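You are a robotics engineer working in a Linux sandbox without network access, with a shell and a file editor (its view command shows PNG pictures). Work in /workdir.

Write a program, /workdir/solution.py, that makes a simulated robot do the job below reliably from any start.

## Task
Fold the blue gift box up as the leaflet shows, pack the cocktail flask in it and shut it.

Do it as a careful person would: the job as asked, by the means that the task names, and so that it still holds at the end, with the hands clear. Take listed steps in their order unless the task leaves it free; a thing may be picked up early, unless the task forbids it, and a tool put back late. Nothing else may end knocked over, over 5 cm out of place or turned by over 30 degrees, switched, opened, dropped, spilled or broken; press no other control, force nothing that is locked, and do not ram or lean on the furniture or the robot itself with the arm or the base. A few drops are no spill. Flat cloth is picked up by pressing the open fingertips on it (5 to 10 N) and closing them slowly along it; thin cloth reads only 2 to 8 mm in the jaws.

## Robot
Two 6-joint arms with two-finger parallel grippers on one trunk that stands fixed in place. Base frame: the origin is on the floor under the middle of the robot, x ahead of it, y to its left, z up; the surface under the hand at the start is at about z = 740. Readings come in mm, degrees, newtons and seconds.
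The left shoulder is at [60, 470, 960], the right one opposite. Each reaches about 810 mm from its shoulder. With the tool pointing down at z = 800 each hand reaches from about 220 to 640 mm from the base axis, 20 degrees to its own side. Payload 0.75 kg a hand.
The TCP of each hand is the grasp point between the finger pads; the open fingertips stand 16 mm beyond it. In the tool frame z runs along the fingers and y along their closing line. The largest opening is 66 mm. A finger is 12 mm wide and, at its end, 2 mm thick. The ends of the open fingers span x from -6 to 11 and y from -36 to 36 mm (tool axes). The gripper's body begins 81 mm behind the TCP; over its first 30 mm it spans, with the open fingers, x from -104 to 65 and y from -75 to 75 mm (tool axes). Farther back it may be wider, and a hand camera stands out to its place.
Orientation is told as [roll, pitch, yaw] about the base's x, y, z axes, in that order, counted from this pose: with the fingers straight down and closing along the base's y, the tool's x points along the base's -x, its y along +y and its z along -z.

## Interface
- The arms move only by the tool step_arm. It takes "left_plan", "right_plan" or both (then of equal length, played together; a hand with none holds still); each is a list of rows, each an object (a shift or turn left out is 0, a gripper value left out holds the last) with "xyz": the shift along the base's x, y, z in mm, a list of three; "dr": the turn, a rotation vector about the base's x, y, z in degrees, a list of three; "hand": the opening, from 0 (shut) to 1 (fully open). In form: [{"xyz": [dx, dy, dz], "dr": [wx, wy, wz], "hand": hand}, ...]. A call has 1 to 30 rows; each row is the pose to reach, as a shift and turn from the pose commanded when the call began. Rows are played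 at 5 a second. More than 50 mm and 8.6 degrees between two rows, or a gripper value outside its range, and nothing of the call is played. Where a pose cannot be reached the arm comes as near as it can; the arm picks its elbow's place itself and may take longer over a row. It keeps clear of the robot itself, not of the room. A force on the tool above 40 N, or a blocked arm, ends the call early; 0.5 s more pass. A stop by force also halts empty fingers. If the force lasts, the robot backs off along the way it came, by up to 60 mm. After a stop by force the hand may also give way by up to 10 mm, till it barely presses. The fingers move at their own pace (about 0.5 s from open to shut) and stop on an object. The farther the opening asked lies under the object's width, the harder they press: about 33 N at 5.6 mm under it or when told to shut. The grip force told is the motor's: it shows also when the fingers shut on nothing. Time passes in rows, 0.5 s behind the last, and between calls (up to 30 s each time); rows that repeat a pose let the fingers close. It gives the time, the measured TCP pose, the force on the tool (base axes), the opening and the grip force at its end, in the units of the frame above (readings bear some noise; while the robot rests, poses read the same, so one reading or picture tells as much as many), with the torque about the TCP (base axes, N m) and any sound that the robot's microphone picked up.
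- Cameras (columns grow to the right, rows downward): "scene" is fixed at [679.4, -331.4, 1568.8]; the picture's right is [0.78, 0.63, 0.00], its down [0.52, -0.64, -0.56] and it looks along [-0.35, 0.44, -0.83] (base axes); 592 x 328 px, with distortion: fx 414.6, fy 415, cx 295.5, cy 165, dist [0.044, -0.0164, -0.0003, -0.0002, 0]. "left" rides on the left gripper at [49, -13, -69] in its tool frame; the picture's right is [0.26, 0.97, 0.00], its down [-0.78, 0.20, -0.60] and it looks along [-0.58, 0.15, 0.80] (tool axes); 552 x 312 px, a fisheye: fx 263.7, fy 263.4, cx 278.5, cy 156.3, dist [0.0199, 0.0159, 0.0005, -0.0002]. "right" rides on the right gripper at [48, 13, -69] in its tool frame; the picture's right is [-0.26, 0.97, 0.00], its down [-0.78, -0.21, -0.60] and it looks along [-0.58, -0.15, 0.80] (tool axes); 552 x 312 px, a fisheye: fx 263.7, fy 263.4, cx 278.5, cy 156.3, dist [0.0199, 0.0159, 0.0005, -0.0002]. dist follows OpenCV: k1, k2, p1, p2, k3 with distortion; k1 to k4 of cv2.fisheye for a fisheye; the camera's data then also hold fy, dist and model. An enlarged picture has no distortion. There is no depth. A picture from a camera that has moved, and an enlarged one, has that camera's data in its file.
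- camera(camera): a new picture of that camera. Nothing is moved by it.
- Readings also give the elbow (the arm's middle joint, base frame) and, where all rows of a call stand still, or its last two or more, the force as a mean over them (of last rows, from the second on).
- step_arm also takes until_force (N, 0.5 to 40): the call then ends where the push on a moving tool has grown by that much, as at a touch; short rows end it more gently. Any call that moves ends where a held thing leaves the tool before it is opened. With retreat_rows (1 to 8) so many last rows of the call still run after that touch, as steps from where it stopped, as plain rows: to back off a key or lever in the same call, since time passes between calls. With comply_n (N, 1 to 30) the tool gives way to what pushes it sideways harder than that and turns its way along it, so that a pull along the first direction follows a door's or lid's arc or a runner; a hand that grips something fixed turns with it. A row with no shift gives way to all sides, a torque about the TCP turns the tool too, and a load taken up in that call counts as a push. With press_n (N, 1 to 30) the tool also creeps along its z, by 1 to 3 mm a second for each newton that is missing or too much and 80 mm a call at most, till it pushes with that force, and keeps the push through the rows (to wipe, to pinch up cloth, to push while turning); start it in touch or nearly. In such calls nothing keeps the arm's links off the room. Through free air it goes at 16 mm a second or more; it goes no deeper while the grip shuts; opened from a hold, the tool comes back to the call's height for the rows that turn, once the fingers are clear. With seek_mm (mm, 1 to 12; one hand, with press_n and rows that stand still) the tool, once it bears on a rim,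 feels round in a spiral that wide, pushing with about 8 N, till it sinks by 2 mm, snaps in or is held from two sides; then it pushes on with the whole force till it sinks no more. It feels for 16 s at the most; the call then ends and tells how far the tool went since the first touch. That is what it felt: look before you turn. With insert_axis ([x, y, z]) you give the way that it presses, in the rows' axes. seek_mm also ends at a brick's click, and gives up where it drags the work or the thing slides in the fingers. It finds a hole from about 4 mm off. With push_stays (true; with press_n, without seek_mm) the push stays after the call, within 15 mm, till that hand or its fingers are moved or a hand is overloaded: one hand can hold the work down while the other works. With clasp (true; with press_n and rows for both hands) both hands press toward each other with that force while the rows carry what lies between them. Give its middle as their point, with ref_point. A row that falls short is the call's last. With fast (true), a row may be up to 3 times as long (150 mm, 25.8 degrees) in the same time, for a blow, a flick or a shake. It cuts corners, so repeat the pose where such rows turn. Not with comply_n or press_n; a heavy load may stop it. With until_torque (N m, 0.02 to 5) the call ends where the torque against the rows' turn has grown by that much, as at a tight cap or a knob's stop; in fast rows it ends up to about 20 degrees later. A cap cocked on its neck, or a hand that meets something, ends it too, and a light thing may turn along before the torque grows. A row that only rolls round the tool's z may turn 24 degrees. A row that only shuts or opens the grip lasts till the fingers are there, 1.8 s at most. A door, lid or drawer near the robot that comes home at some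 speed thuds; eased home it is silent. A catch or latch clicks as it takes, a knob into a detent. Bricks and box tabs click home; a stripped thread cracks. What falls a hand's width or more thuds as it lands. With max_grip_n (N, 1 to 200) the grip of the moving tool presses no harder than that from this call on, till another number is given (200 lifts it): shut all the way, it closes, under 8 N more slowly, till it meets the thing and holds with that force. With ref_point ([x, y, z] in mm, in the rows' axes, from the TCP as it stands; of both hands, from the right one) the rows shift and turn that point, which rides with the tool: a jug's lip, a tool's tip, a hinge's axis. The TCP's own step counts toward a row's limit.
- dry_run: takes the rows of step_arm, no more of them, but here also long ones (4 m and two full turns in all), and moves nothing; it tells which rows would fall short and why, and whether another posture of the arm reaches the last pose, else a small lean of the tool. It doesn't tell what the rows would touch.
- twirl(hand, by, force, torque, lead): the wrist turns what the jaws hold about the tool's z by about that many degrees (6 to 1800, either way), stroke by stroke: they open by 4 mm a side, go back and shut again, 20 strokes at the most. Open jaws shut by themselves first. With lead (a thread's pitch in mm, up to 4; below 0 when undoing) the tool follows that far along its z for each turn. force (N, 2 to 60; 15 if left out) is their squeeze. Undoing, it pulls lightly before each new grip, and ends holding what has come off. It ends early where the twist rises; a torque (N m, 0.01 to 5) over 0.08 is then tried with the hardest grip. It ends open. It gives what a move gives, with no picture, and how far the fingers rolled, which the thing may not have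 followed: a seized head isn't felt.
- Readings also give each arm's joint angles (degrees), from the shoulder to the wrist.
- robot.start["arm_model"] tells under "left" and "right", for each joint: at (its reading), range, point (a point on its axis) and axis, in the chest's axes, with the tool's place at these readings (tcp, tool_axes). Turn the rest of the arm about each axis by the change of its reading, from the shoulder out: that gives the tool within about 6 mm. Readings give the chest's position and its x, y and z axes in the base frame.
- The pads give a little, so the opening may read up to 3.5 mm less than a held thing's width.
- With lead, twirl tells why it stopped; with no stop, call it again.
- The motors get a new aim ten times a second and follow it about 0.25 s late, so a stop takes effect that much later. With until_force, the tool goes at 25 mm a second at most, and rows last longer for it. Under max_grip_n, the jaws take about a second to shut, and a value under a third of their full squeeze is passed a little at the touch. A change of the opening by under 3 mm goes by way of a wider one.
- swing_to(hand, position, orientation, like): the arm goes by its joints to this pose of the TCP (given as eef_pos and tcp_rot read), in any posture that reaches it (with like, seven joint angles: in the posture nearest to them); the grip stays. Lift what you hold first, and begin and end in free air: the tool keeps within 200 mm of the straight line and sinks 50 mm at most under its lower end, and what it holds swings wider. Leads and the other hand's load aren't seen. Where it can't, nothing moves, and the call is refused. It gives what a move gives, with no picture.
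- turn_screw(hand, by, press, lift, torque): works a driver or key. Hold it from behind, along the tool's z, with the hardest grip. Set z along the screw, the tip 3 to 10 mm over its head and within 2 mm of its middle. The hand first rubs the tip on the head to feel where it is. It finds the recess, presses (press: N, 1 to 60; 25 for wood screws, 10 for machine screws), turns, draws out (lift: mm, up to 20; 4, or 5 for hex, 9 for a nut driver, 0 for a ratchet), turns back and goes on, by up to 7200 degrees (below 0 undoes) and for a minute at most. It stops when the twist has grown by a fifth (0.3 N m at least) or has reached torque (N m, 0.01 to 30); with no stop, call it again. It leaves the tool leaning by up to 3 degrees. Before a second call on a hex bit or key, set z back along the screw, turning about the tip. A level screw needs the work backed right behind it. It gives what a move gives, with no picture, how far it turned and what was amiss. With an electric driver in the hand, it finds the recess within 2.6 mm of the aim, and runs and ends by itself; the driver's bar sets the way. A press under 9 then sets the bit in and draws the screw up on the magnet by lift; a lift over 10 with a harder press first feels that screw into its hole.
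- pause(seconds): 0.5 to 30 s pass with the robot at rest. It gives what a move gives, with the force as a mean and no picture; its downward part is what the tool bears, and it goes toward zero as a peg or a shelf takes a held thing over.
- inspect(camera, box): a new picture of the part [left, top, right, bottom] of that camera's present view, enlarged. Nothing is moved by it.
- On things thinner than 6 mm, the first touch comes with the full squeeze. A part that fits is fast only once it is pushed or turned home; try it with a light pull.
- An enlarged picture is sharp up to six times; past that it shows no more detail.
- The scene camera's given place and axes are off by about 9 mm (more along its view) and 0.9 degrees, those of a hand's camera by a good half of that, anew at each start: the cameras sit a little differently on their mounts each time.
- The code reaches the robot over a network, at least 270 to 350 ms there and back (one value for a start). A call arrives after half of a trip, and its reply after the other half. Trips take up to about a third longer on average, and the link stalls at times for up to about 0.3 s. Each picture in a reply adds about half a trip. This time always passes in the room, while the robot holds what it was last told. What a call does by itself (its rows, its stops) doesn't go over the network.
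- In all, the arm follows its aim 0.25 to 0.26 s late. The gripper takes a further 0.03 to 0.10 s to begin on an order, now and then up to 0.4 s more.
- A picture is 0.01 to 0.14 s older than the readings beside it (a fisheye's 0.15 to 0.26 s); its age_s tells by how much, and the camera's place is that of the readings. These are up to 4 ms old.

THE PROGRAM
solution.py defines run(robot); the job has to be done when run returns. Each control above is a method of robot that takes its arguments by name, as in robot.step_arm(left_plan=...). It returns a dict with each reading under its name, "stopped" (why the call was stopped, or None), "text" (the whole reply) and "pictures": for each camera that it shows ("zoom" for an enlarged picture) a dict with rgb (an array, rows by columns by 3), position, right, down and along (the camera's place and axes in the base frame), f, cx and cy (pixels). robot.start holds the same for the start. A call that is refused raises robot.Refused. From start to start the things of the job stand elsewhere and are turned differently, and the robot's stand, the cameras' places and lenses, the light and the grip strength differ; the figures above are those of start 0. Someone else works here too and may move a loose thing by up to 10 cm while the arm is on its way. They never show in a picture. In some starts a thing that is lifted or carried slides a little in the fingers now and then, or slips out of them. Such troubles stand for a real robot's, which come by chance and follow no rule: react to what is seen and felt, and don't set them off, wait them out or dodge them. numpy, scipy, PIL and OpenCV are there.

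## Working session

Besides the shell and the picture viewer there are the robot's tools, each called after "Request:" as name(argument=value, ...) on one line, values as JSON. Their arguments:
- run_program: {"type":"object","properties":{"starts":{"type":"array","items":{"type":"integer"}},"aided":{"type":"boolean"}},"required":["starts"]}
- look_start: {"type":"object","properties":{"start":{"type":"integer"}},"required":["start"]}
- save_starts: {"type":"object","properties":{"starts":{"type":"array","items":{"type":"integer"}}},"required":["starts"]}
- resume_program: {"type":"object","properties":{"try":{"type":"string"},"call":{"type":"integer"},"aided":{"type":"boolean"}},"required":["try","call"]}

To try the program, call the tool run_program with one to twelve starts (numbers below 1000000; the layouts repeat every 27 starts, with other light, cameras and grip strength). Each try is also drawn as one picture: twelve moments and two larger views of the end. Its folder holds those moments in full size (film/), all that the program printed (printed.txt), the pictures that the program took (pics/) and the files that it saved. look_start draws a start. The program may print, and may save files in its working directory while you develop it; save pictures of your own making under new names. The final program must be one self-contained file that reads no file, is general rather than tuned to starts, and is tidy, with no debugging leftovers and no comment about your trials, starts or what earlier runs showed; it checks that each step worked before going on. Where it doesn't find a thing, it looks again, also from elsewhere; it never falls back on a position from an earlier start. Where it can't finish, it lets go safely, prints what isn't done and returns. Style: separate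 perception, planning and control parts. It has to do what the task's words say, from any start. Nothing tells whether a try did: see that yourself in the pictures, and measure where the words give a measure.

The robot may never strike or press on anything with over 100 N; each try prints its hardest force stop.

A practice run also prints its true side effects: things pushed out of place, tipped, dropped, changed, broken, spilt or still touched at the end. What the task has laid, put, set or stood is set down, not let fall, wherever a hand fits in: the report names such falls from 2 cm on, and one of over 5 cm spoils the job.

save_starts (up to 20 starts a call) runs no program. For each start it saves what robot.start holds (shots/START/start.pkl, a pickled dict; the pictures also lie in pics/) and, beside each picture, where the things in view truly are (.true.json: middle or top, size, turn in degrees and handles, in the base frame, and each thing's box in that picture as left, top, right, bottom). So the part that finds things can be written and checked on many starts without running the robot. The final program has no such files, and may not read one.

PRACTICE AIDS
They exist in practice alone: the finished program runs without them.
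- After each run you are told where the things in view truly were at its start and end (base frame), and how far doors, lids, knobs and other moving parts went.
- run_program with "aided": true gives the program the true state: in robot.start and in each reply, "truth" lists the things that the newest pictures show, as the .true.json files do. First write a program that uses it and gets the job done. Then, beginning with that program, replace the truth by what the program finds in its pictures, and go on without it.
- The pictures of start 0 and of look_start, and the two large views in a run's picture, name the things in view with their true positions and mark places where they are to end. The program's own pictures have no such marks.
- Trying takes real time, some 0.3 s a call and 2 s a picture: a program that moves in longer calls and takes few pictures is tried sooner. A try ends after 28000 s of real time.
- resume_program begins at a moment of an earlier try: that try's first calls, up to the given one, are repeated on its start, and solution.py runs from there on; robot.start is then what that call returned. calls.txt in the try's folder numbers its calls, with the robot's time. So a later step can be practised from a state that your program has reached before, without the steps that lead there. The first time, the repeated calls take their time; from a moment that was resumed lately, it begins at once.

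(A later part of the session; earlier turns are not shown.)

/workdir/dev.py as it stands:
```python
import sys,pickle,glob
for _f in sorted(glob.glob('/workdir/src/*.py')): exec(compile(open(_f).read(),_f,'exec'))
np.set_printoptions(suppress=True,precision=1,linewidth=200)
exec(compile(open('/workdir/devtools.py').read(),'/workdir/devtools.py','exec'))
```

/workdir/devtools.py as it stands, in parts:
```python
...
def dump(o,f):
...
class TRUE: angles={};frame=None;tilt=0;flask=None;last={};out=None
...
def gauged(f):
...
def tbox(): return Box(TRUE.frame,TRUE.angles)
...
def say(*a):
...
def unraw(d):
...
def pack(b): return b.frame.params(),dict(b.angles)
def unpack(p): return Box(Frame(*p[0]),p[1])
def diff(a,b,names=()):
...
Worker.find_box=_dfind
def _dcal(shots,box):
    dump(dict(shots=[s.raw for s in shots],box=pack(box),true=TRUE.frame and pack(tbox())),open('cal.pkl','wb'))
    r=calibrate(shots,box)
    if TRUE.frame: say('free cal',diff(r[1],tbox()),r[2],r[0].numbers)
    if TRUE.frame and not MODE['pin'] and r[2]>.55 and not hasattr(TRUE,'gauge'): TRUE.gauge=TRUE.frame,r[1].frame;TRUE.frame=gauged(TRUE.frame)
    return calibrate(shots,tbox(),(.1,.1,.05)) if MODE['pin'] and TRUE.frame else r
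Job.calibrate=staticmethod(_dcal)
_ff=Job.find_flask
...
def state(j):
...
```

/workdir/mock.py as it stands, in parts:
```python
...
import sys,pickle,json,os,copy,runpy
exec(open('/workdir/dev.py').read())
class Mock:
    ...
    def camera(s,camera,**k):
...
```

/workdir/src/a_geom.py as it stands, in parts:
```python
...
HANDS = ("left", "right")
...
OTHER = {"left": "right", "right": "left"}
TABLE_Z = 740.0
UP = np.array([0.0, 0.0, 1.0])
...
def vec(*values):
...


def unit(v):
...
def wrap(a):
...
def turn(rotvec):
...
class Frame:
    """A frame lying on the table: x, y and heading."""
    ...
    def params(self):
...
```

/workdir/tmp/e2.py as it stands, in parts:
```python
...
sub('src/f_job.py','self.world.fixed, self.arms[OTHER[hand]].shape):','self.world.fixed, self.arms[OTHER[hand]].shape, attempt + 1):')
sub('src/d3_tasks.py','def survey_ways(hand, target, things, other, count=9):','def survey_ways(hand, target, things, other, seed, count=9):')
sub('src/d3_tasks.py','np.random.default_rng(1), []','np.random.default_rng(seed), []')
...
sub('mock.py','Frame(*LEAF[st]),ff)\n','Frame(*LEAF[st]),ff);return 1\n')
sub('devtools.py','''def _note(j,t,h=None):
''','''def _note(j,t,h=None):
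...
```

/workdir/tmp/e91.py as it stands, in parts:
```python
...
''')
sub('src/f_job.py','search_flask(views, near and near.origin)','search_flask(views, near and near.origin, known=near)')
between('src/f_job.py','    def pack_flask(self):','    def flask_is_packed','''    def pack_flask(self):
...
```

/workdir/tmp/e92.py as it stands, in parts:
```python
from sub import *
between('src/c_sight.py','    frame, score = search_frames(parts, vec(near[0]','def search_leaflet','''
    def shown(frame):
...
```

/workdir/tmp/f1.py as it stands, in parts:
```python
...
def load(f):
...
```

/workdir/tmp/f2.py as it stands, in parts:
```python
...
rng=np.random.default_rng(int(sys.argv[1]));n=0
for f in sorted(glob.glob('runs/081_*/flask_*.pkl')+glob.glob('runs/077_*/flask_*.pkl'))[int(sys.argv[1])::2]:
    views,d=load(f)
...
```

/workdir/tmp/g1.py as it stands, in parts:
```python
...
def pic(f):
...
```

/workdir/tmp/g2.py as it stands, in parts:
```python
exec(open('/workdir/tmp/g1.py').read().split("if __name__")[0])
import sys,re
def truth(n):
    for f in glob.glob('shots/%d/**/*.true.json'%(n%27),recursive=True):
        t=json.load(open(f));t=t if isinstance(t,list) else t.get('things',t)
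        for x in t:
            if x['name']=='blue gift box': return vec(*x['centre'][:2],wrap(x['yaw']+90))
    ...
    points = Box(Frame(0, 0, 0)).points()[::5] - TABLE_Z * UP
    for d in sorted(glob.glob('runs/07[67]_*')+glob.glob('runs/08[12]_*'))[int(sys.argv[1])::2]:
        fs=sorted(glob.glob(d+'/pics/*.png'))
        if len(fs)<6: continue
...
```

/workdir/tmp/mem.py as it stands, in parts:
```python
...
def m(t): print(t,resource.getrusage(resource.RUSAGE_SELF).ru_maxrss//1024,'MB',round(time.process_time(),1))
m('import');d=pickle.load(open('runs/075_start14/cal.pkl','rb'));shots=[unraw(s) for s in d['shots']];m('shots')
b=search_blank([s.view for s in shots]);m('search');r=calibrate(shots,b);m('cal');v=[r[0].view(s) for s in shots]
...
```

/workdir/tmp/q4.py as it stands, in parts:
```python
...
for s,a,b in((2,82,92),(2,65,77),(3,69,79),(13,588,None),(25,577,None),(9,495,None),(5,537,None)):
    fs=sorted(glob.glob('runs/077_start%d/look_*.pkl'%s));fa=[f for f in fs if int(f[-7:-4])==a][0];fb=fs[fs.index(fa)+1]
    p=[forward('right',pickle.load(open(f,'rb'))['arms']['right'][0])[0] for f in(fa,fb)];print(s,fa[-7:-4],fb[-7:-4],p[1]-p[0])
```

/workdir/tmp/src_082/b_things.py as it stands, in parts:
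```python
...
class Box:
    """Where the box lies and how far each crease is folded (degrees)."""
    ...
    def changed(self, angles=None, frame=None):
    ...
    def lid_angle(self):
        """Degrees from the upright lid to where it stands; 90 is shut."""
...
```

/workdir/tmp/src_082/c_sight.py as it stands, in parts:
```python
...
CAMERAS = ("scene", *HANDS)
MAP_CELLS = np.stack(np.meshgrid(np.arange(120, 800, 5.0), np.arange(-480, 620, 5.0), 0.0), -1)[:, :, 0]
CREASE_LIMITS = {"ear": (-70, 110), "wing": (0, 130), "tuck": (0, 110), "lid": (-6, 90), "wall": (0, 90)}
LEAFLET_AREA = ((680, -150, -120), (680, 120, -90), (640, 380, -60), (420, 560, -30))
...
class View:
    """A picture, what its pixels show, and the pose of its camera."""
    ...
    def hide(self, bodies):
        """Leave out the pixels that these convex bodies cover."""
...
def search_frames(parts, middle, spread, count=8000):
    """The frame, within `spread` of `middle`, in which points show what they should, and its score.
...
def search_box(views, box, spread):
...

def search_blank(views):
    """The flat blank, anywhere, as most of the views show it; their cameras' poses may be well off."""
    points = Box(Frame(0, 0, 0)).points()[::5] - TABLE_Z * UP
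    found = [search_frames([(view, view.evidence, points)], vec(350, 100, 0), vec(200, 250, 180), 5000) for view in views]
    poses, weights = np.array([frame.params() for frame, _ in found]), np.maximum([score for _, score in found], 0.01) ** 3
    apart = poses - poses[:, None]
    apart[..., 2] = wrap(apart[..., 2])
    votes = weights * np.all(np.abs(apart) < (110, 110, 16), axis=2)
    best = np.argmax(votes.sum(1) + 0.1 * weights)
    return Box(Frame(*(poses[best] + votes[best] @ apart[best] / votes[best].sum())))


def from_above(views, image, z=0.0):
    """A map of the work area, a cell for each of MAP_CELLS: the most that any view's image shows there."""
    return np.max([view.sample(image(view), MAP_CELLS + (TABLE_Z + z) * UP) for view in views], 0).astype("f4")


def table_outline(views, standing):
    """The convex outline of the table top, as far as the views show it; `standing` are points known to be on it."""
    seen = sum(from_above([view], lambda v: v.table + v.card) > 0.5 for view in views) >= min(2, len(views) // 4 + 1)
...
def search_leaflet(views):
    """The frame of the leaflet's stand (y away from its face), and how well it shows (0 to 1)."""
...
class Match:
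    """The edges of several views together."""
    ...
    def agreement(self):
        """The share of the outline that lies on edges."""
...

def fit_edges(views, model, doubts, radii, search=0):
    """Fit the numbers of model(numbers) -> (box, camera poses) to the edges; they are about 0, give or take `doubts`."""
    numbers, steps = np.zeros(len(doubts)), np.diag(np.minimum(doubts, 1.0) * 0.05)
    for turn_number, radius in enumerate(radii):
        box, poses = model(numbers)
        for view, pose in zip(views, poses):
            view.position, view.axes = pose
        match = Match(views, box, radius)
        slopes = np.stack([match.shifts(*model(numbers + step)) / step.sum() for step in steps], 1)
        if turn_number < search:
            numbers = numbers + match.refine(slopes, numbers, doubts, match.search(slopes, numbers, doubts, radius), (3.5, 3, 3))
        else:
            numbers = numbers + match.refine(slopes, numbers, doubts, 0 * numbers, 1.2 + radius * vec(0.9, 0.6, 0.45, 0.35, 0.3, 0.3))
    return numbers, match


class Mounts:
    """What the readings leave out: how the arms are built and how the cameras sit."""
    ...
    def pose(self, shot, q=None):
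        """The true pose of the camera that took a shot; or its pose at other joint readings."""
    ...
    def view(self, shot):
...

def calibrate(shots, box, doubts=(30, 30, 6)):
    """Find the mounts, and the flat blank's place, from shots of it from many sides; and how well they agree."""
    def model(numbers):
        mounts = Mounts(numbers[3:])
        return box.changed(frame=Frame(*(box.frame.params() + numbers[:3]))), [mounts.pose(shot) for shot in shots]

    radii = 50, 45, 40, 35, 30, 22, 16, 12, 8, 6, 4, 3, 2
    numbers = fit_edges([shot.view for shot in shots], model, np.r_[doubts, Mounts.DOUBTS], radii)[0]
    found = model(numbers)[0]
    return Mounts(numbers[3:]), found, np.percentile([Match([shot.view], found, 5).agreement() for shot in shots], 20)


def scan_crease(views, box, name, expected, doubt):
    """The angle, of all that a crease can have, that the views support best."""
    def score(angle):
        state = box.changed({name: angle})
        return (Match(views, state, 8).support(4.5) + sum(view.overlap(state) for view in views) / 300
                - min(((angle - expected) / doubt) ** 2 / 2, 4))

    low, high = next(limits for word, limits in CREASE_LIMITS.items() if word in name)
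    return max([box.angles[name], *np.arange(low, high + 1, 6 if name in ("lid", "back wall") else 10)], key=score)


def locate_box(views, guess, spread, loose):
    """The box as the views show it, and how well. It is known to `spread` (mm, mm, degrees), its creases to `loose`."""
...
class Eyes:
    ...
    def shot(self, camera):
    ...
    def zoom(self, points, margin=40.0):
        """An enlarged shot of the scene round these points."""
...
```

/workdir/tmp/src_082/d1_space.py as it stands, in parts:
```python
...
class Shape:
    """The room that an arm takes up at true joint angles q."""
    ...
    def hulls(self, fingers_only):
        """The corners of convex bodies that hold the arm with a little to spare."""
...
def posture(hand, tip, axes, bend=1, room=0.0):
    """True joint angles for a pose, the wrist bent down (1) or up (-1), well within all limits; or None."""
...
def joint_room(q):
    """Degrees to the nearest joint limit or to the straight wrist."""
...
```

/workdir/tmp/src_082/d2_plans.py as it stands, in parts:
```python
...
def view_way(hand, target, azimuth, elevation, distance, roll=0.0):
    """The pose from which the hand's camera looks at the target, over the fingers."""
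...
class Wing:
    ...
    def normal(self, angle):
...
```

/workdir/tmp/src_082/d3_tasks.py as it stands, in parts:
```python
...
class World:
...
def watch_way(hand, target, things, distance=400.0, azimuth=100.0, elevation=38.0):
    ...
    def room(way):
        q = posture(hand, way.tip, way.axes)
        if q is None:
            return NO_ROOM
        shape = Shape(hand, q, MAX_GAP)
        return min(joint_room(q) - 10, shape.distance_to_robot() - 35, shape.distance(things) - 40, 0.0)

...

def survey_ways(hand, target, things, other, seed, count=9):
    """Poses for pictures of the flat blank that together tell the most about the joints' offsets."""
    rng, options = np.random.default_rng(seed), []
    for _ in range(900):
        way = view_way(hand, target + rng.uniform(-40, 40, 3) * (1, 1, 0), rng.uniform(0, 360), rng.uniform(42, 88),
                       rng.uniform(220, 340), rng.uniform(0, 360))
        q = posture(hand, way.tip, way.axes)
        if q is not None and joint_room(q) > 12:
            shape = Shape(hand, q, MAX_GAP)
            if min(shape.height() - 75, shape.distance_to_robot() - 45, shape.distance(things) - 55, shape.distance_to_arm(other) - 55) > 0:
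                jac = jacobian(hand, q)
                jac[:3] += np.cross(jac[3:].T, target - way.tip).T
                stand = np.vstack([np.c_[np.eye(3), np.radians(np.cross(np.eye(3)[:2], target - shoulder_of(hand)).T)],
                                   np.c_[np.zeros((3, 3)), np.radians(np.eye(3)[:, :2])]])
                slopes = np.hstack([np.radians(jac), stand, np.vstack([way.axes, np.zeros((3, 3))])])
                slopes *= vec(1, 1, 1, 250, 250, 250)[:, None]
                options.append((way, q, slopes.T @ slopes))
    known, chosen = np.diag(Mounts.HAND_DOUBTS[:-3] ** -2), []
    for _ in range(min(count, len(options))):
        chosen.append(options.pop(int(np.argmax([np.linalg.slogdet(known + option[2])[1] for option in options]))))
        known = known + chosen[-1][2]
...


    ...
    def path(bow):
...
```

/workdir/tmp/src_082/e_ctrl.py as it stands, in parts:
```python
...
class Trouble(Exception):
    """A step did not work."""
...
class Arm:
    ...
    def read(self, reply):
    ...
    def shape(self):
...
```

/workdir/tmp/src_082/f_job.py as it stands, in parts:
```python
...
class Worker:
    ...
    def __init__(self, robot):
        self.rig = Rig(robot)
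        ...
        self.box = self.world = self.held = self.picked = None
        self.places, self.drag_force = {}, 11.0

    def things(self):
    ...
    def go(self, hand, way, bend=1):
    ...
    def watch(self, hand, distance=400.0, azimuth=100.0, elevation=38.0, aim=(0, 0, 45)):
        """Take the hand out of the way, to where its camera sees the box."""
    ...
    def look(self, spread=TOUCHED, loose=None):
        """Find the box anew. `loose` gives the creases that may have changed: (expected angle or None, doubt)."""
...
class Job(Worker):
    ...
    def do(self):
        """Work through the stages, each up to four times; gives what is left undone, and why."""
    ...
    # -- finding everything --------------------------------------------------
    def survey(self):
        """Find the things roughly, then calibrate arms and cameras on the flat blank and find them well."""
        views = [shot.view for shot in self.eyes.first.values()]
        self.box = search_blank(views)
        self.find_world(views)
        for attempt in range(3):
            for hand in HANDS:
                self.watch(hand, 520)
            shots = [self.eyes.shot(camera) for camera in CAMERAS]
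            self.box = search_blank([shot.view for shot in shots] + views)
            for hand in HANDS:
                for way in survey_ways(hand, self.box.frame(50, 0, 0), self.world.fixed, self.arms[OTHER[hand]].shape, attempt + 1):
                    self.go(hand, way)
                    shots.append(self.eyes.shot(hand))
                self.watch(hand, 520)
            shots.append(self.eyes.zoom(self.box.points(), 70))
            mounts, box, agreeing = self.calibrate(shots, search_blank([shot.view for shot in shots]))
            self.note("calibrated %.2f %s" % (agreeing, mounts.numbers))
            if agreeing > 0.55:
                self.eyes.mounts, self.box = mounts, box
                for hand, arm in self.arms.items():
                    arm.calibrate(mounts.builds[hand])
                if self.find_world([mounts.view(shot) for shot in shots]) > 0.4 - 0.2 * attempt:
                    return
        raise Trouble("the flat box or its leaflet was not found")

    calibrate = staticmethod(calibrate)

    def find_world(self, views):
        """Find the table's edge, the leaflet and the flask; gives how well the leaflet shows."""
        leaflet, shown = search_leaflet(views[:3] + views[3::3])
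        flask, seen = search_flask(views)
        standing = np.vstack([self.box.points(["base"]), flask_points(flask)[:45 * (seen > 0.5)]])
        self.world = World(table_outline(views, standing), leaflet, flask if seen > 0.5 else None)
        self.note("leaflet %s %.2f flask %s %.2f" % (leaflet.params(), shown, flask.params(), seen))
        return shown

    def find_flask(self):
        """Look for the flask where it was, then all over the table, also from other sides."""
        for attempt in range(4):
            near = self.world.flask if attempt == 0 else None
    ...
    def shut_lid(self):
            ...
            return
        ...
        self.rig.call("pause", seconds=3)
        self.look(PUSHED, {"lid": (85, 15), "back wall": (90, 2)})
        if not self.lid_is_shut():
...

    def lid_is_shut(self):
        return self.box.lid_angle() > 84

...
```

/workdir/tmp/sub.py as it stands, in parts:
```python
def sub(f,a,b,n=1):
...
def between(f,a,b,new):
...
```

```bash
cd /workdir; cat > tmp/e93.py <<'E'
from sub import *
between('src/c_sight.py','def search_blank(views):','def from_above','''def search_blank(views):
    """The flat blank, anywhere, as most of the views show it; far and shallow views tell its place poorly."""
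    def trust(view):
        ray = WORK_MIDDLE - view.position
        miss = ray @ ray / abs(ray[2]) * np.radians(4.0 if view.lens.get("model") == "fisheye" else 1.0)
        return 1 / (1 + (miss / 60) ** 2)

    points = Box(Frame(0, 0, 0)).points()[::5] - TABLE_Z * UP
    found = [search_frames([(view, view.evidence, points)], WORK_MIDDLE * (1, 1, 0), vec(200, 250, 180), 5000) for view in views]
    poses = np.array([frame.params() for frame, _ in found])
    weights = np.maximum([score for _, score in found], 0.01) ** 3 * [trust(view) for view in views]
    apart = poses - poses[:, None]
    apart[..., 2] = wrap(apart[..., 2])
    votes = weights * np.all(np.abs(apart) < (110, 110, 16), axis=2)
    best = np.argmax(votes.sum(1) + 0.1 * weights)
    return Box(Frame(*(poses[best] + votes[best] @ apart[best] / votes[best].sum())))


''')
sub('src/c_sight.py','CREASE_LIMITS =','WORK_MIDDLE = vec(350, 100, TABLE_Z)\nCREASE_LIMITS =')
sub('src/c_sight.py','def fit_edges(views, model, doubts, radii, search=0):','def fit_edges(views, model, doubts, radii, search=0, start=0.0):')
sub('src/c_sight.py','numbers, steps = np.zeros(len(doubts)), np.diag','numbers, steps = start + np.zeros(len(doubts)), np.diag')
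between('src/c_sight.py','def calibrate(shots','def scan_crease','''def align_scene(shot, box):
    """Mounts that turn the scene camera so that it sees the blank about where the others do."""
    seen = search_box([Mounts().view(shot)], box, (250, 250, 6))
    wrong, right = (unit(state.frame(50, 0, 0) - shot.position) for state in (seen, box))
    tilt = np.degrees(np.cross(wrong, right))
    return Mounts(np.r_[0 * Mounts.DOUBTS[3:], tilt * (np.linalg.norm(tilt) < 4)])


def calibrate(shots, box, rough):
    """Find the mounts, and the flat blank's place, from shots of it from many sides; and how well they agree."""
    def model(numbers):
        mounts = Mounts(numbers[3:])
        return box.changed(frame=Frame(*(box.frame.params() + numbers[:3]))), [mounts.pose(shot) for shot in shots]

    radii, doubts = (50, 45, 40, 35, 30, 22, 16, 12, 8, 6, 4, 3, 2), np.r_[30, 30, 6, Mounts.DOUBTS]
    numbers = fit_edges([shot.view for shot in shots], model, doubts, radii, start=np.r_[0, 0, 0, rough.numbers])[0]
    found = model(numbers)[0]
    return Mounts(numbers[3:]), found, np.percentile([Match([shot.view], found, 5).agreement() for shot in shots], 20)


''')
between('src/d3_tasks.py','def survey_ways(','        q = posture(hand, way.tip, way.axes)\n        if q is not None and joint_room(q) > 12','''def survey_ways(hand, target, things, other, rng, count=9):
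    """Poses for pictures of the flat blank that together tell the most about the joints' offsets.

    Where the arm has few near ones, farther and flatter ones are taken too."""
    options = []
    for trial in range(4000):
        if trial > 900 and len(options) > 3 * count:
            break
        wider = np.clip(trial / 1500 - 0.6, 0, 1)
        way = view_way(hand, target + rng.uniform(-40, 40, 3) * (1, 1, 0), rng.uniform(0, 360), rng.uniform(42 - 8 * wider, 88),
                       rng.uniform(220, 340 + 120 * wider), rng.uniform(0, 360))
''')
between('src/f_job.py','    def survey(self):','    calibrate = static','''    def survey(self):
        """Find the things roughly, then calibrate arms and cameras on the flat blank and find them well."""
        views = [Mounts().view(shot) for shot in self.eyes.first.values()]
        self.box = search_blank(views)
        self.find_world(views)
        for attempt in range(3):
            shots = self.overlook(views[1:])
            for hand in HANDS:
                shots += self.circle(hand)
            self.box = search_blank([shot.view for shot in shots])
            self.eyes.mounts = align_scene(shots[0], self.box)
            shots.append(self.eyes.zoom(self.box.points(), 70))
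            mounts, box, agreeing = self.calibrate(shots, self.box, self.eyes.mounts)
            self.note("calibrated %.2f %d %s" % (agreeing, len(shots), mounts.numbers))
            if agreeing > 0.55 - 0.04 * attempt:
                self.eyes.mounts, self.box = mounts, box
                for hand, arm in self.arms.items():
                    arm.calibrate(mounts.builds[hand])
                if self.find_world([mounts.view(shot) for shot in shots]) > 0.4 - 0.2 * attempt:
                    return
        raise Trouble("the flat box or its leaflet was not found")

    def overlook(self, more_views):
        """Shots of the blank from all cameras; the hands are aimed anew until it lies where they look."""
        for _ in range(3):
            for hand in HANDS:
                self.watch(hand, 520)
            shots, aim = [self.eyes.shot(camera) for camera in CAMERAS], self.box.frame.origin
            self.box = search_blank([shot.view for shot in shots] + more_views)
            self.note("blank %s" % self.box.frame.params())
            if np.linalg.norm(self.box.frame.origin - aim) < 80:
                break
        return shots

    def circle(self, hand):
        """Shots of the blank from many sides with one hand's camera."""
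        shots = []
        for way in survey_ways(hand, self.box.frame(50, 0, 0), self.world.fixed, self.arms[OTHER[hand]].shape, self.rng):
            with suppress(Trouble):
                self.go(hand, way)
                shots.append(self.eyes.shot(hand))
        self.watch(hand, 520)
        if len(shots) < 5:
            raise Trouble("the %s hand could not look at the flat box from enough sides" % hand)
        return shots

''')
sub('src/f_job.py','        self.places, self.drag_force = {}, 11.0\n','        self.places, self.drag_force, self.rng = {}, 11.0, np.random.default_rng(1)\n')
between('devtools.py','def _dcal(','Job.calibrate=','''def _dcal(shots,box,rough):
    dump(dict(shots=[s.raw for s in shots],box=pack(box),true=TRUE.frame and pack(tbox())),open('cal.pkl','wb'))
    r=calibrate(shots,box,rough)
    if TRUE.frame: say('free cal',diff(r[1],tbox()),r[2],rough.numbers[-3:],r[0].numbers[-6:])
    if TRUE.frame and r[2]>.55 and not hasattr(TRUE,'gauge'): TRUE.gauge=TRUE.frame,r[1].frame;TRUE.frame=gauged(TRUE.frame)
    return r
''')
E
(cd tmp; python3 e93.py); grep -n "calibrate\|search_blank\|survey" mock.py; cat > tmp/g3.py <<'E'
exec(open('/workdir/tmp/g2.py').read().split("if __name__")[0])
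def tleaf(n):
    for f in glob.glob('shots/%d/**/*.true.json'%(n%27),recursive=True):
        t=json.load(open(f));t=t if isinstance(t,list) else t.get('things',t)
        for x in t:
            if x['name']=='leaflet': return vec(*x['centre'][:2],x['yaw'])
def er(a,T):
    if T is None: return '  ?    '
    e=a.params()-T;return '%3.0f/%3.0f'%(np.hypot(*e[:2]),abs(wrap(e[2])))
for d in sorted(glob.glob('runs/077_*')+glob.glob('runs/08[12]_*'))[int(sys.argv[1])::2]:
    fs=sorted(glob.glob(d+'/pics/*.png'));n=int(d.split('start')[1])
    V=[View(pic(f)) for f in [fs[2],fs[0],fs[1]]+fs[3:6]];T=truth(n);L=tleaf(n)
    s='%s blank %s %s leaf %s %s %s'%(d[5:].replace('start',''),er(search_blank(V[:3]).frame,T),er(search_blank(V[3:]+V[1:3]).frame,T),er(search_leaflet(V[:3])[0],L),er(search_leaflet(V[3:]+V[1:2])[0],L),er(search_leaflet(V[4:]+V[1:2])[0],L))
    if os.path.exists(d+'/cal.pkl'):
        c=pickle.load(open(d+'/cal.pkl','rb'));shots=[unraw(x) for x in c['shots']];b=unpack(c['box'])
        m0,b0,a0=calibrate(shots,b,Mounts())
        t=turn(2.3*unit(np.cross(shots[0].axes[:,2],np.random.default_rng(n).normal(size=3))))
        for x in (shots[0],shots[-1]): x.axes=t@x.axes
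        r=align_scene(shots[0],b);m1,b1,a1=calibrate(shots,b,r)
        s+=' cal %.2f %.2f %s zoom %.2f'%(a0,a1,er(b1.frame,b0.frame.params()),Match([m1.view(shots[-1])],b1,5).agreement())
    print(s,flush=True)
E
export OMP_NUM_THREADS=1; (python3 tmp/g3.py 0 >tmp/g3a.txt 2>&1 & python3 tmp/g3.py 1 > tmp/g3b.txt 2>&1; wait); sort tmp/g3a.txt tmp/g3b.txt
```

```text
53:    Job.calibrate=staticmethod(lambda shots,box:(Mounts(),B,1.0))
                                                 ^
                                                 ^
    exec(open('/workdir/tmp/g1.py').read().split("
    exec(open('/workdir/tmp/g1.py').read().split("
    exec(open('/workdir/tmp/g2.py').read().split("if __name__")[0])
    exec(open('/workdir/tmp/g2.py').read().split("if __name__")[0])
    ~~~~^^^^^^^^^^^^^^^^^^^^^^^^^^^^^^^^^^^^^^^^^^^^^^^^^^^^^^^^^^^
    ~~~~^^^^^^^^^^^^^^^^^^^^^^^^^^^^^^^^^^^^^^^^^^^^^^^^^^^^^^^^^^^
  File "/workdir/tmp/g3.py", line 1, in <module>
  File "/workdir/tmp/g3.py", line 1, in <module>
  File "<string>", line 1
  File "<string>", line 1
SyntaxError: unterminated string literal (detected at line 1)
SyntaxError: unterminated string literal (detected at line 1)
Traceback (most recent call last):
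Traceback (most recent call last):
```

```bash
cd /workdir; sed -i '53s/lambda shots,box:/lambda shots,box,rough:/' mock.py; sed -i '1s/.*/exec(open("\/workdir\/tmp\/g2.py").read().rsplit("if __na"+"me__",1)[0])/' tmp/g3.py; export OMP_NUM_THREADS=1; (python3 tmp/g3.py 0 >tmp/g3a.txt 2>&1 & python3 tmp/g3.py 1 > tmp/g3b.txt 2>&1; wait); sort tmp/g3a.txt tmp/g3b.txt
```

```text
077_0 blank   6/  3  20/  0 leaf   6/  0   3/  2  20/  3 cal 0.75 0.75   0/  0 zoom 0.99
077_13 blank  13/  0  14/  0 leaf  10/  1  22/  0  23/  5 cal 0.70 0.71   1/  0 zoom 0.81
077_14 blank  12/  0   6/  0 leaf   ?       ?       ?     cal 0.82 0.82   0/  0 zoom 0.95
077_16 blank   3/  1   7/  2 leaf   ?       ?       ?     cal 0.77 0.77   1/  0 zoom 0.34
077_18 blank  50/  0  37/  1 leaf   ?       ?       ?     cal 0.75 0.75   1/  0 zoom 0.83
077_19 blank  19/  1  11/  1 leaf  19/  0  20/  0  49/  0 cal 0.63 0.63   0/  0 zoom 0.67
077_2 blank  22/  0  29/  3 leaf  22/  1  18/  1  18/  1 cal 0.76 0.76   0/  0 zoom 0.94
077_25 blank  17/  2  28/  2 leaf  26/  0  26/  0  27/  1 cal 0.76 0.76   0/  0 zoom 0.99
077_3 blank  63/122  23/  1 leaf   ?       ?       ?     cal 0.67 0.67   0/  0 zoom 0.85
077_5 blank   9/  2  20/  2 leaf   ?       ?       ?     cal 0.79 0.79   1/  0 zoom 0.91
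077_7 blank  24/  2  21/  4 leaf  24/  1  20/  2  24/  3 cal 0.63 0.63   0/  0 zoom 0.75
077_9 blank   8/  1   9/  1 leaf   ?       ?       ?     cal 0.78 0.78   0/  0 zoom 0.99
081_1 blank   6/  1  22/  0 leaf   ?       ?       ?     cal 0.78 0.78   0/  0 zoom 0.99
081_11 blank  11/  2  12/  0 leaf   ?       ?       ?     cal 0.66 0.66   0/  0 zoom 0.85
081_12 blank  45/123  22/  0 leaf   ?       ?       ?     cal 0.78 0.78   0/  0 zoom 0.99
081_15 blank  18/  1  24/  2 leaf   ?       ?       ?     cal 0.73 0.74   1/  0 zoom 0.60
081_17 blank  19/  3  17/  4 leaf  15/  1  16/  2  34/  5 cal 0.80 0.80   1/  0 zoom 0.99
081_20 blank  10/  3  11/  1 leaf   ?       ?       ?     cal 0.74 0.74   0/  0 zoom 0.95
081_21 blank  13/  1  13/  2 leaf   ?       ?       ?     cal 0.76 0.77   1/  0 zoom 0.97
081_23 blank   8/  1   7/  0 leaf   ?       ?       ?     cal 0.78 0.78   1/  0 zoom 0.98
081_24 blank  22/  1  26/  1 leaf  25/  0  10/  1  29/  4 cal 0.72 0.72   0/  0 zoom 0.87
081_26 blank  28/  0  20/  0 leaf   ?       ?       ?     cal 0.81 0.81   1/  0 zoom 0.95
081_6 blank  41/  1   6/  2 leaf   3/ 11  17/  5  19/  5 cal 0.78 0.78   0/  0 zoom 0.99
081_8 blank   1/  1   7/  1 leaf   ?       ?       ?     cal 0.75 0.75   0/  0 zoom 0.70
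082_108 blank  14/  0  27/  2 leaf   7/  3  10/  3   0/  4
082_110 blank  41/  1  41/  1 leaf  44/  1  14/  1  19/  0
082_111 blank   4/  3  18/  0 leaf   ?       ?       ?    
082_112 blank  15/  1  22/  0 leaf  20/  0  21/  0  19/  1
082_113 blank   5/  3  37/  1 leaf   ?       ?       ?    
082_115 blank 216/  1  22/  5 leaf  12/  3  17/  2  16/  3
082_117 blank   7/  0  17/  0 leaf   ?       ?       ?    
082_118 blank  11/  0  14/  1 leaf  10/  0  10/  2   5/  2
082_122 blank  17/  1  14/  0 leaf   ?       ?       ?    
082_126 blank  23/  1  11/  2 leaf   ?       ?       ?    
082_130 blank   4/  0  14/  1 leaf   ?       ?       ?    
082_133 blank  10/  0  22/  2 leaf  27/  0  28/  1  30/  1
```

```bash
cd /workdir; python3 - <<'E'
import sys;sys.path.insert(0,'tmp')
from sub import *
sub('src/f_job.py','''            if np.linalg.norm(self.box.frame.origin - aim) < 80:
                break
        return shots
''','''            if np.linalg.norm(self.box.frame.origin - aim) < 80:
                break
        self.find_world([shot.view for shot in shots] + more_views)
        return shots
''')
E
for s in 111 112 122; do echo S$s; tail -62 runs/082_start$s/calls.txt | awk '{printf "%s:%s%s ",$1,substr($4,1,2),($4=="step_arm"?"@"$2:"")}'; echo; ls runs/082_start$s/pics | grep png | tail -27 | tr '\n' ' '; echo; done
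python3 - <<'E'
import cv2,glob,numpy as np
rows=[]
for s in (111,112,122):
    fs=sorted(glob.glob('/workdir/runs/082_start%d/pics/*_right.png'%s))[-9:-3]
    zs=sorted(glob.glob('/workdir/runs/082_start%d/pics/*_zoom.png'%s))[-9:-3]
    for L in (zs,):
        r=[]
        for f in L:
            im=cv2.imread(f);h,w=im.shape[:2];k=min(330/w,290/h);im=cv2.resize(im,None,fx=k,fy=k,interpolation=cv2.INTER_AREA);c=np.zeros((290,330,3),'u1');c[:im.shape[0],:im.shape[1]]=im
            c=(255*(c/255.)**.6).astype('u1');cv2.putText(c,f[-12:-4],(3,14),0,.5,(0,255,255));r.append(c)
        rows.append(np.hstack(r))
cv2.imwrite('/workdir/tmp/a.png',np.vstack(rows))
E
```

```text
S111
514:ca 515:ca 516:st@987.6 517:st@990.1 518:in 519:ca 520:ca 521:st@994.4 522:st@995.6 523:st@997.6 524:in 525:ca 526:ca 527:st@1001.1 528:st@1002.8 529:st@1004.6 530:st@1006.0 531:st@1007.6 532:st@1009.5 533:sw 534:st@1013.4 535:sw 536:st@1019.1 537:in 538:ca 539:ca 540:st@1028.0 541:in 542:ca 543:ca 544:st@1030.7 545:st@1032.5 546:st@1033.9 547:st@1036.7 548:in 549:ca 550:ca 551:st@1039.3 552:st@1041.0 553:st@1043.6 554:in 555:ca 556:ca 557:st@1046.9 558:st@1048.9 559:in 560:ca 561:ca 562:st@1053.3 563:st@1054.5 564:st@1056.3 565:st@1062.8 566:st@1065.4 567:sw 568:st@1069.1 569:st@1070.9 570:sw 571:st@1077.1 572:pa 573:in 574:ca 575:ca 
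564_zoom.png 565_left.png 566_right.png 569_zoom.png 570_left.png 571_right.png 576_zoom.png 577_left.png 578_right.png 589_zoom.png 590_left.png 591_right.png 593_zoom.png 594_left.png 595_right.png 600_zoom.png 601_left.png 602_right.png 606_zoom.png 607_left.png 608_right.png 611_zoom.png 612_left.png 613_right.png 626_zoom.png 627_left.png 628_right.png 
S112
489:ca 490:ca 491:st@944.9 492:in 493:ca 494:ca 495:st@947.6 496:st@950.0 497:st@951.6 498:st@955.5 499:st@962.5 500:st@969.3 501:st@974.6 502:st@977.5 503:st@979.9 504:st@981.5 505:st@983.2 506:st@985.0 507:st@991.2 508:st@992.6 509:in 510:ca 511:ca 512:st@1000.5 513:in 514:ca 515:ca 516:st@1003.1 517:st@1004.9 518:st@1006.4 519:st@1009.1 520:in 521:ca 522:ca 523:st@1011.7 524:st@1013.4 525:st@1017.0 526:in 527:ca 528:ca 529:st@1020.3 530:st@1022.3 531:in 532:ca 533:ca 534:st@1026.3 535:st@1027.4 536:st@1029.2 537:st@1035.6 538:st@1038.3 539:sw 540:st@1042.2 541:st@1044.2 542:sw 543:st@1050.3 544:pa 545:in 546:ca 547:ca 548:in 549:ca 550:ca 
537_zoom.png 538_left.png 539_right.png 541_zoom.png 542_left.png 543_right.png 559_zoom.png 560_left.png 561_right.png 563_zoom.png 564_left.png 565_right.png 570_zoom.png 571_left.png 572_right.png 576_zoom.png 577_left.png 578_right.png 581_zoom.png 582_left.png 583_right.png 596_zoom.png 597_left.png 598_right.png 599_zoom.png 600_left.png 601_right.png 
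S122
538:st@1021.1 539:st@1022.6 540:st@1025.3 541:in 542:ca 543:ca 544:st@1027.9 545:st@1029.5 546:st@1033.9 547:in 548:ca 549:ca 550:st@1038.1 551:st@1040.0 552:st@1041.6 553:st@1043.4 554:st@1044.8 555:st@1046.3 556:st@1048.2 557:sw 558:st@1051.9 559:sw 560:st@1057.8 561:in 562:ca 563:ca 564:st@1066.0 565:in 566:ca 567:ca 568:st@1068.5 569:st@1070.4 570:st@1071.8 571:st@1074.6 572:in 573:ca 574:ca 575:st@1077.2 576:st@1078.8 577:st@1082.0 578:in 579:ca 580:ca 581:st@1085.3 582:st@1087.4 583:in 584:ca 585:ca 586:st@1091.3 587:st@1092.3 588:st@1094.2 589:st@1100.7 590:st@1103.3 591:sw 592:st@1107.0 593:st@1108.9 594:sw 595:st@1115.0 596:pa 597:in 598:ca 599:ca 
584_zoom.png 585_left.png 586_right.png 591_zoom.png 592_left.png 593_right.png 598_zoom.png 599_left.png 600_right.png 612_zoom.png 613_left.png 614_right.png 616_zoom.png 617_left.png 618_right.png 623_zoom.png 624_left.png 625_right.png 629_zoom.png 630_left.png 631_right.png 635_zoom.png 636_left.png 637_right.png 649_zoom.png 650_left.png 651_right.png 
```

View /workdir/tmp/a.png

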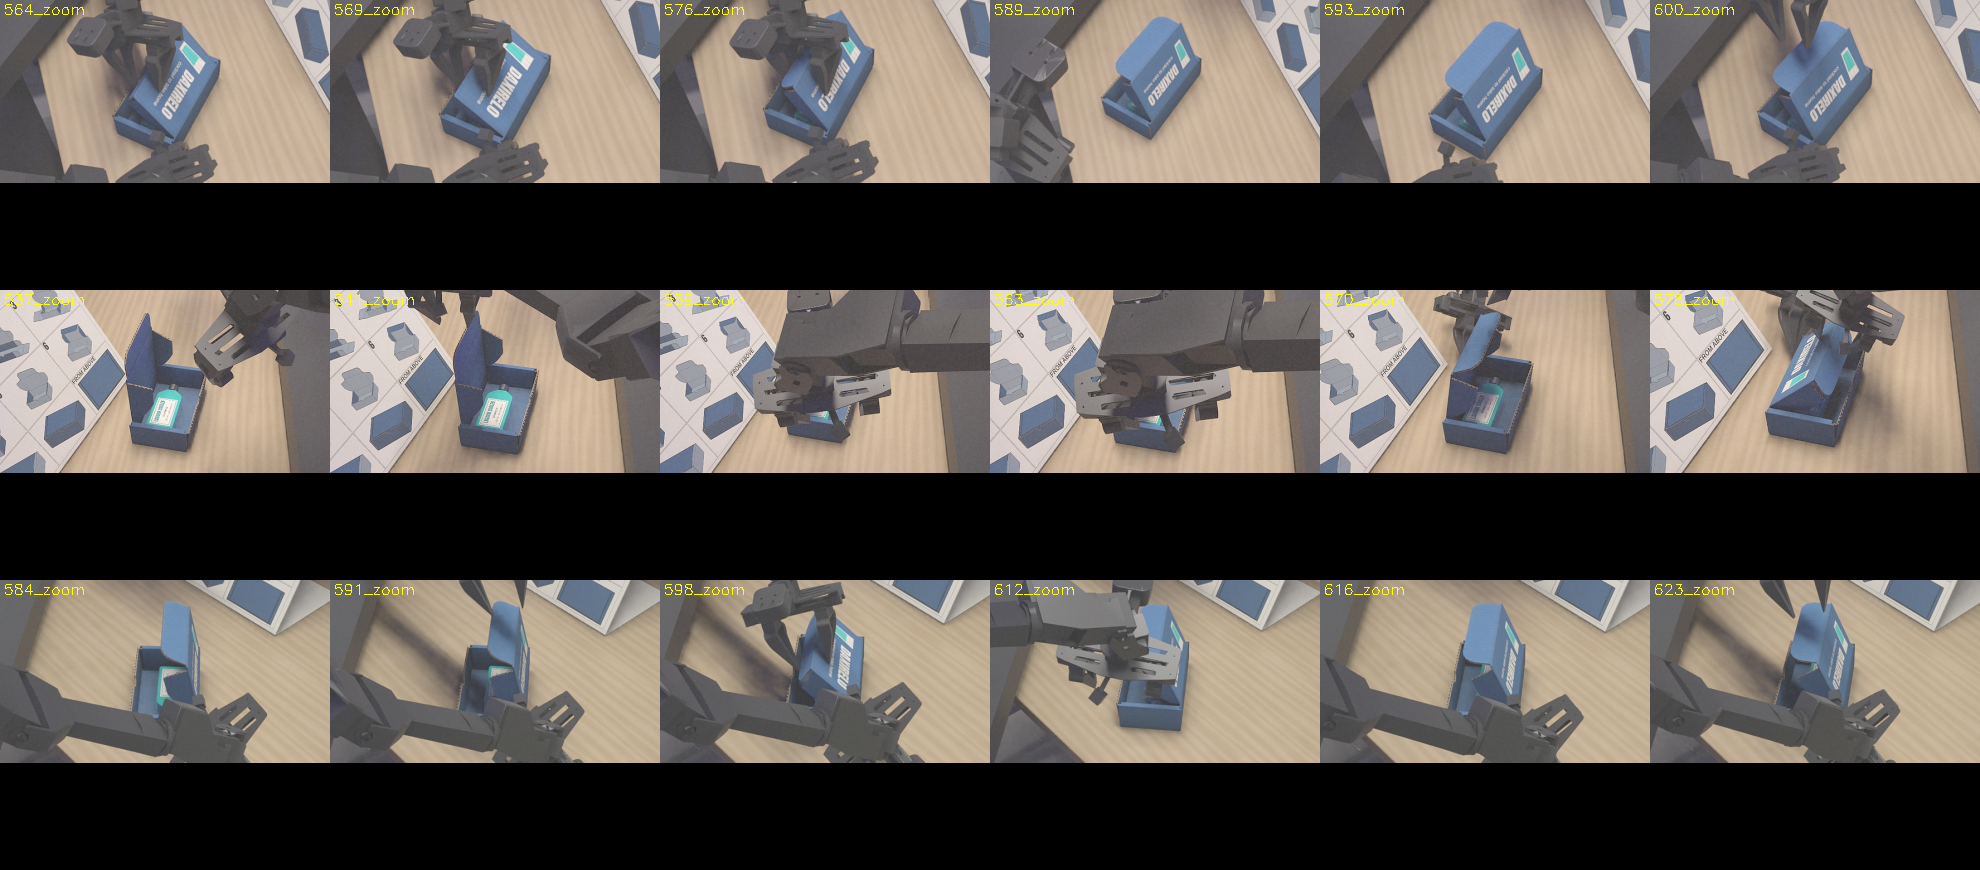

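```bash
cd /workdir; python3 - <<'E'
import cv2,glob,numpy as np
rows=[]
for fs in (('596_zoom','597_left','598_right'),('599_zoom','600_left','601_right')):
    rows.append(np.hstack([cv2.resize(cv2.imread('/workdir/runs/082_start112/pics/%s.png'%f),(552,312)) for f in fs]))
cv2.imwrite('/workdir/tmp/a.png',np.vstack(rows))
E
for d in runs/081_* runs/077_*; do grep -B1 "^END DONE" $d/log.txt | head -1 | cut -c1-70; done; grep -n "def lid_angle" -A5 src/b_things.py; cat runs/082_start112/pics/596_zoom.json | head -c 400
```

```text
566 LOOK slr [-0.4  0.6 -0.3] fw+1 bw-0 l-0 1.3s  
805 LOOK slr [-0.9  0.6 -0.2] fw+2 bw-1 l+0 1.3s  
580 LOOK slr [0.2 1.2 0. ] fw+1 bw-0 l-1 1.6s  
518 LOOK slr [-2.5  0.5  0.3] fw+4 bw-2 l-6 1.2s  
551 LOOK slr [-0.3  1.2 -0.2] fw+2 bw-0 l-0 1.8s  h=-2 
549 LOOK slr [-0.3  1.3  0.1] fw+2 bw-0 l-1 1.7s  
563 LOOK slr [-0.8 -0.6  0.1] fw+1 bw-1 l+0 1.5s  
538 LOOK slr [-0.5  0.   0.1] fw+2 bw-0 l+0 1.5s  
537 LOOK slr [-1.6 -0.2 -0.1] fw+3 bw-1 l-6 1.3s  
522 LOOK slr [-0.2  0.2  0.3] fw+8 bw-0 l+0 1.4s  
534 LOOK slr [-0.8  0.8 -0. ] fw+2 bw-0 l+0 1.7s  
532 LOOK slr [-1.4 -0.3  0.4] fw+5 bw-1 l-7 1.6s  
584 LOOK slr [-0.6  1.2 -0.1] fw+2 bw-0 l-1 1.3s  
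599 LOOK slr [-2.1 -0.4 -0.1] fw+4 bw-2 l-5 1.0s  
508 LOOK slr [-0.5 -0.6 -0.4] fw+3 bw-1 l-6 1.3s  
539 LOOK slr [-2.6 -1.1 -0.1] fw+4 bw-1 l-3 1.2s  
588 LOOK slr [-1.2  0.7 -0.1] fw+2 bw-1 l-7 1.2s  
546 LOOK slr [-0.6  0.   0.2] fw+2 bw-0 l+0 1.2s  
520 LOOK slr [-1.8  1.   0.2] fw+4 bw-1 l+1 1.3s  
508 LOOK slr [-0.4 -0.  -0.1] fw+2 bw-1 l-7 2.2s  
114:    def lid_angle(self):
115-        """Degrees from the upright lid to where it stands; 90 is shut."""
116-        return self.angles["lid"] + self.angles["back wall"] - 90
117-
118-    def placement(self, name):
119-        """Rotation and shift that take a panel from the flat blank to where it is."""
{"position": [318.3, 669.4, 1426.3], "right": [-0.9991, -0.0427, 0.0], "down": [-0.0306, 0.7155, -0.698], "along": [0.0298, -0.6973, -0.7161], "f": 1020.0, "cx": 358.0, "cy": 173.2, "age_s": 0.082}
```

View /workdir/tmp/a.png

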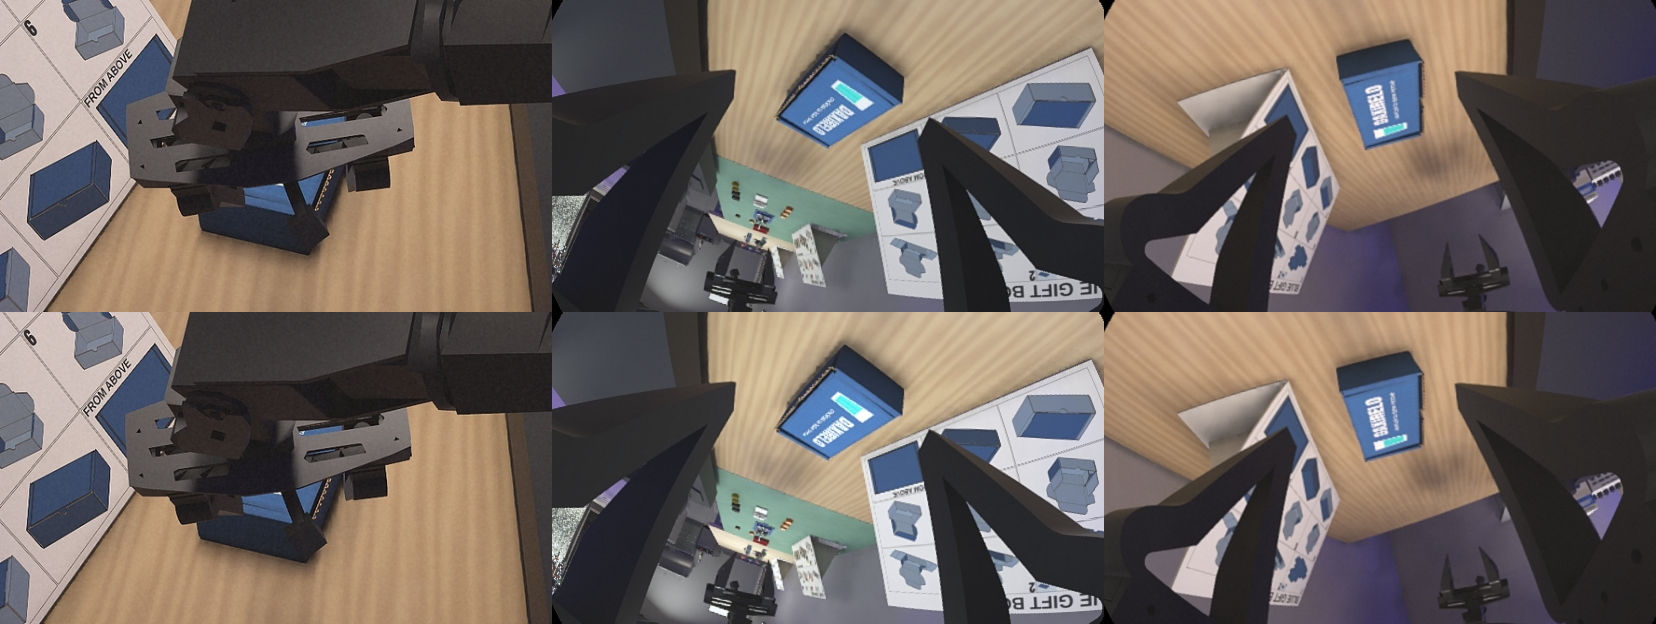

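```bash
cd /workdir; python3 - <<'E'
import sys;sys.path.insert(0,'tmp')
from sub import *
sub('src/f_job.py','return self.box.lid_angle() > 84','return self.box.lid_angle() > 81')
sub('src/f_job.py','{"lid": (85, 15), "back wall": (90, 2)}','{"lid": (88, 15), "back wall": (91, 1)}')
E
cat > tmp/g4.py <<'E'
exec(open('/workdir/dev.py').read())
out=[]
for d in sorted(glob.glob('runs/081_*')+glob.glob('runs/077_*')):
    if 'END DONE' not in open(d+'/log.txt').read(): continue
    c=pickle.load(open(sorted(glob.glob(d+'/look_*.pkl'))[-1],'rb'));m=Mounts(c['mounts']);V=[m.view(unraw(s)) for s in c['shots']]
    for v,s in zip(V,c['shots']):
        for h,(q,g) in c['arms'].items(): v.hide(Shape(h,q,g).hulls(fingers_only=s['camera']==h))
    g=unpack(c['guess']).changed({'lid':88,'back wall':91});b,a=locate_box(V,g,c['spread'],{**c['doubts'],'back wall':1})
    out.append('%.0f>%.0f'%(unpack(c['found']).lid_angle(),b.lid_angle()))
print(*out)
E
export OMP_NUM_THREADS=1; (python3 tmp/g4.py & python3 mock.py 7 | tail -2; wait); python3 build.py; python3 tmp/lint.py
```

```text
92>92 86>86 86>86 89>87 84>91 92>92 92>92 85>85 92>92 92>92 92>92 85>85 92>92 91>91 92>92 93>93 86>86 92>92 92>92 85>85
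shut_lid DONE 43 s real
MOCK 7: 354 calls 839 s
2598 lines; longest 145
unused ['MORPH_OPEN', 'INTER_AREA', 'BORDER_REPLICATE', 'INTER_LINEAR', '__call__']
['    def footprint(self):', '        gap = cdist(box.footprint()[:, :2], near[:, :2]).min()', '                    print("Could not %s at once: %s." % (name, reason))', '        print("Not done:", undone)']
```

```bash
cd /workdir; cp -r src tmp/src_083; cp solution.py tmp/solution_083.py
```

```text
(no output)
```

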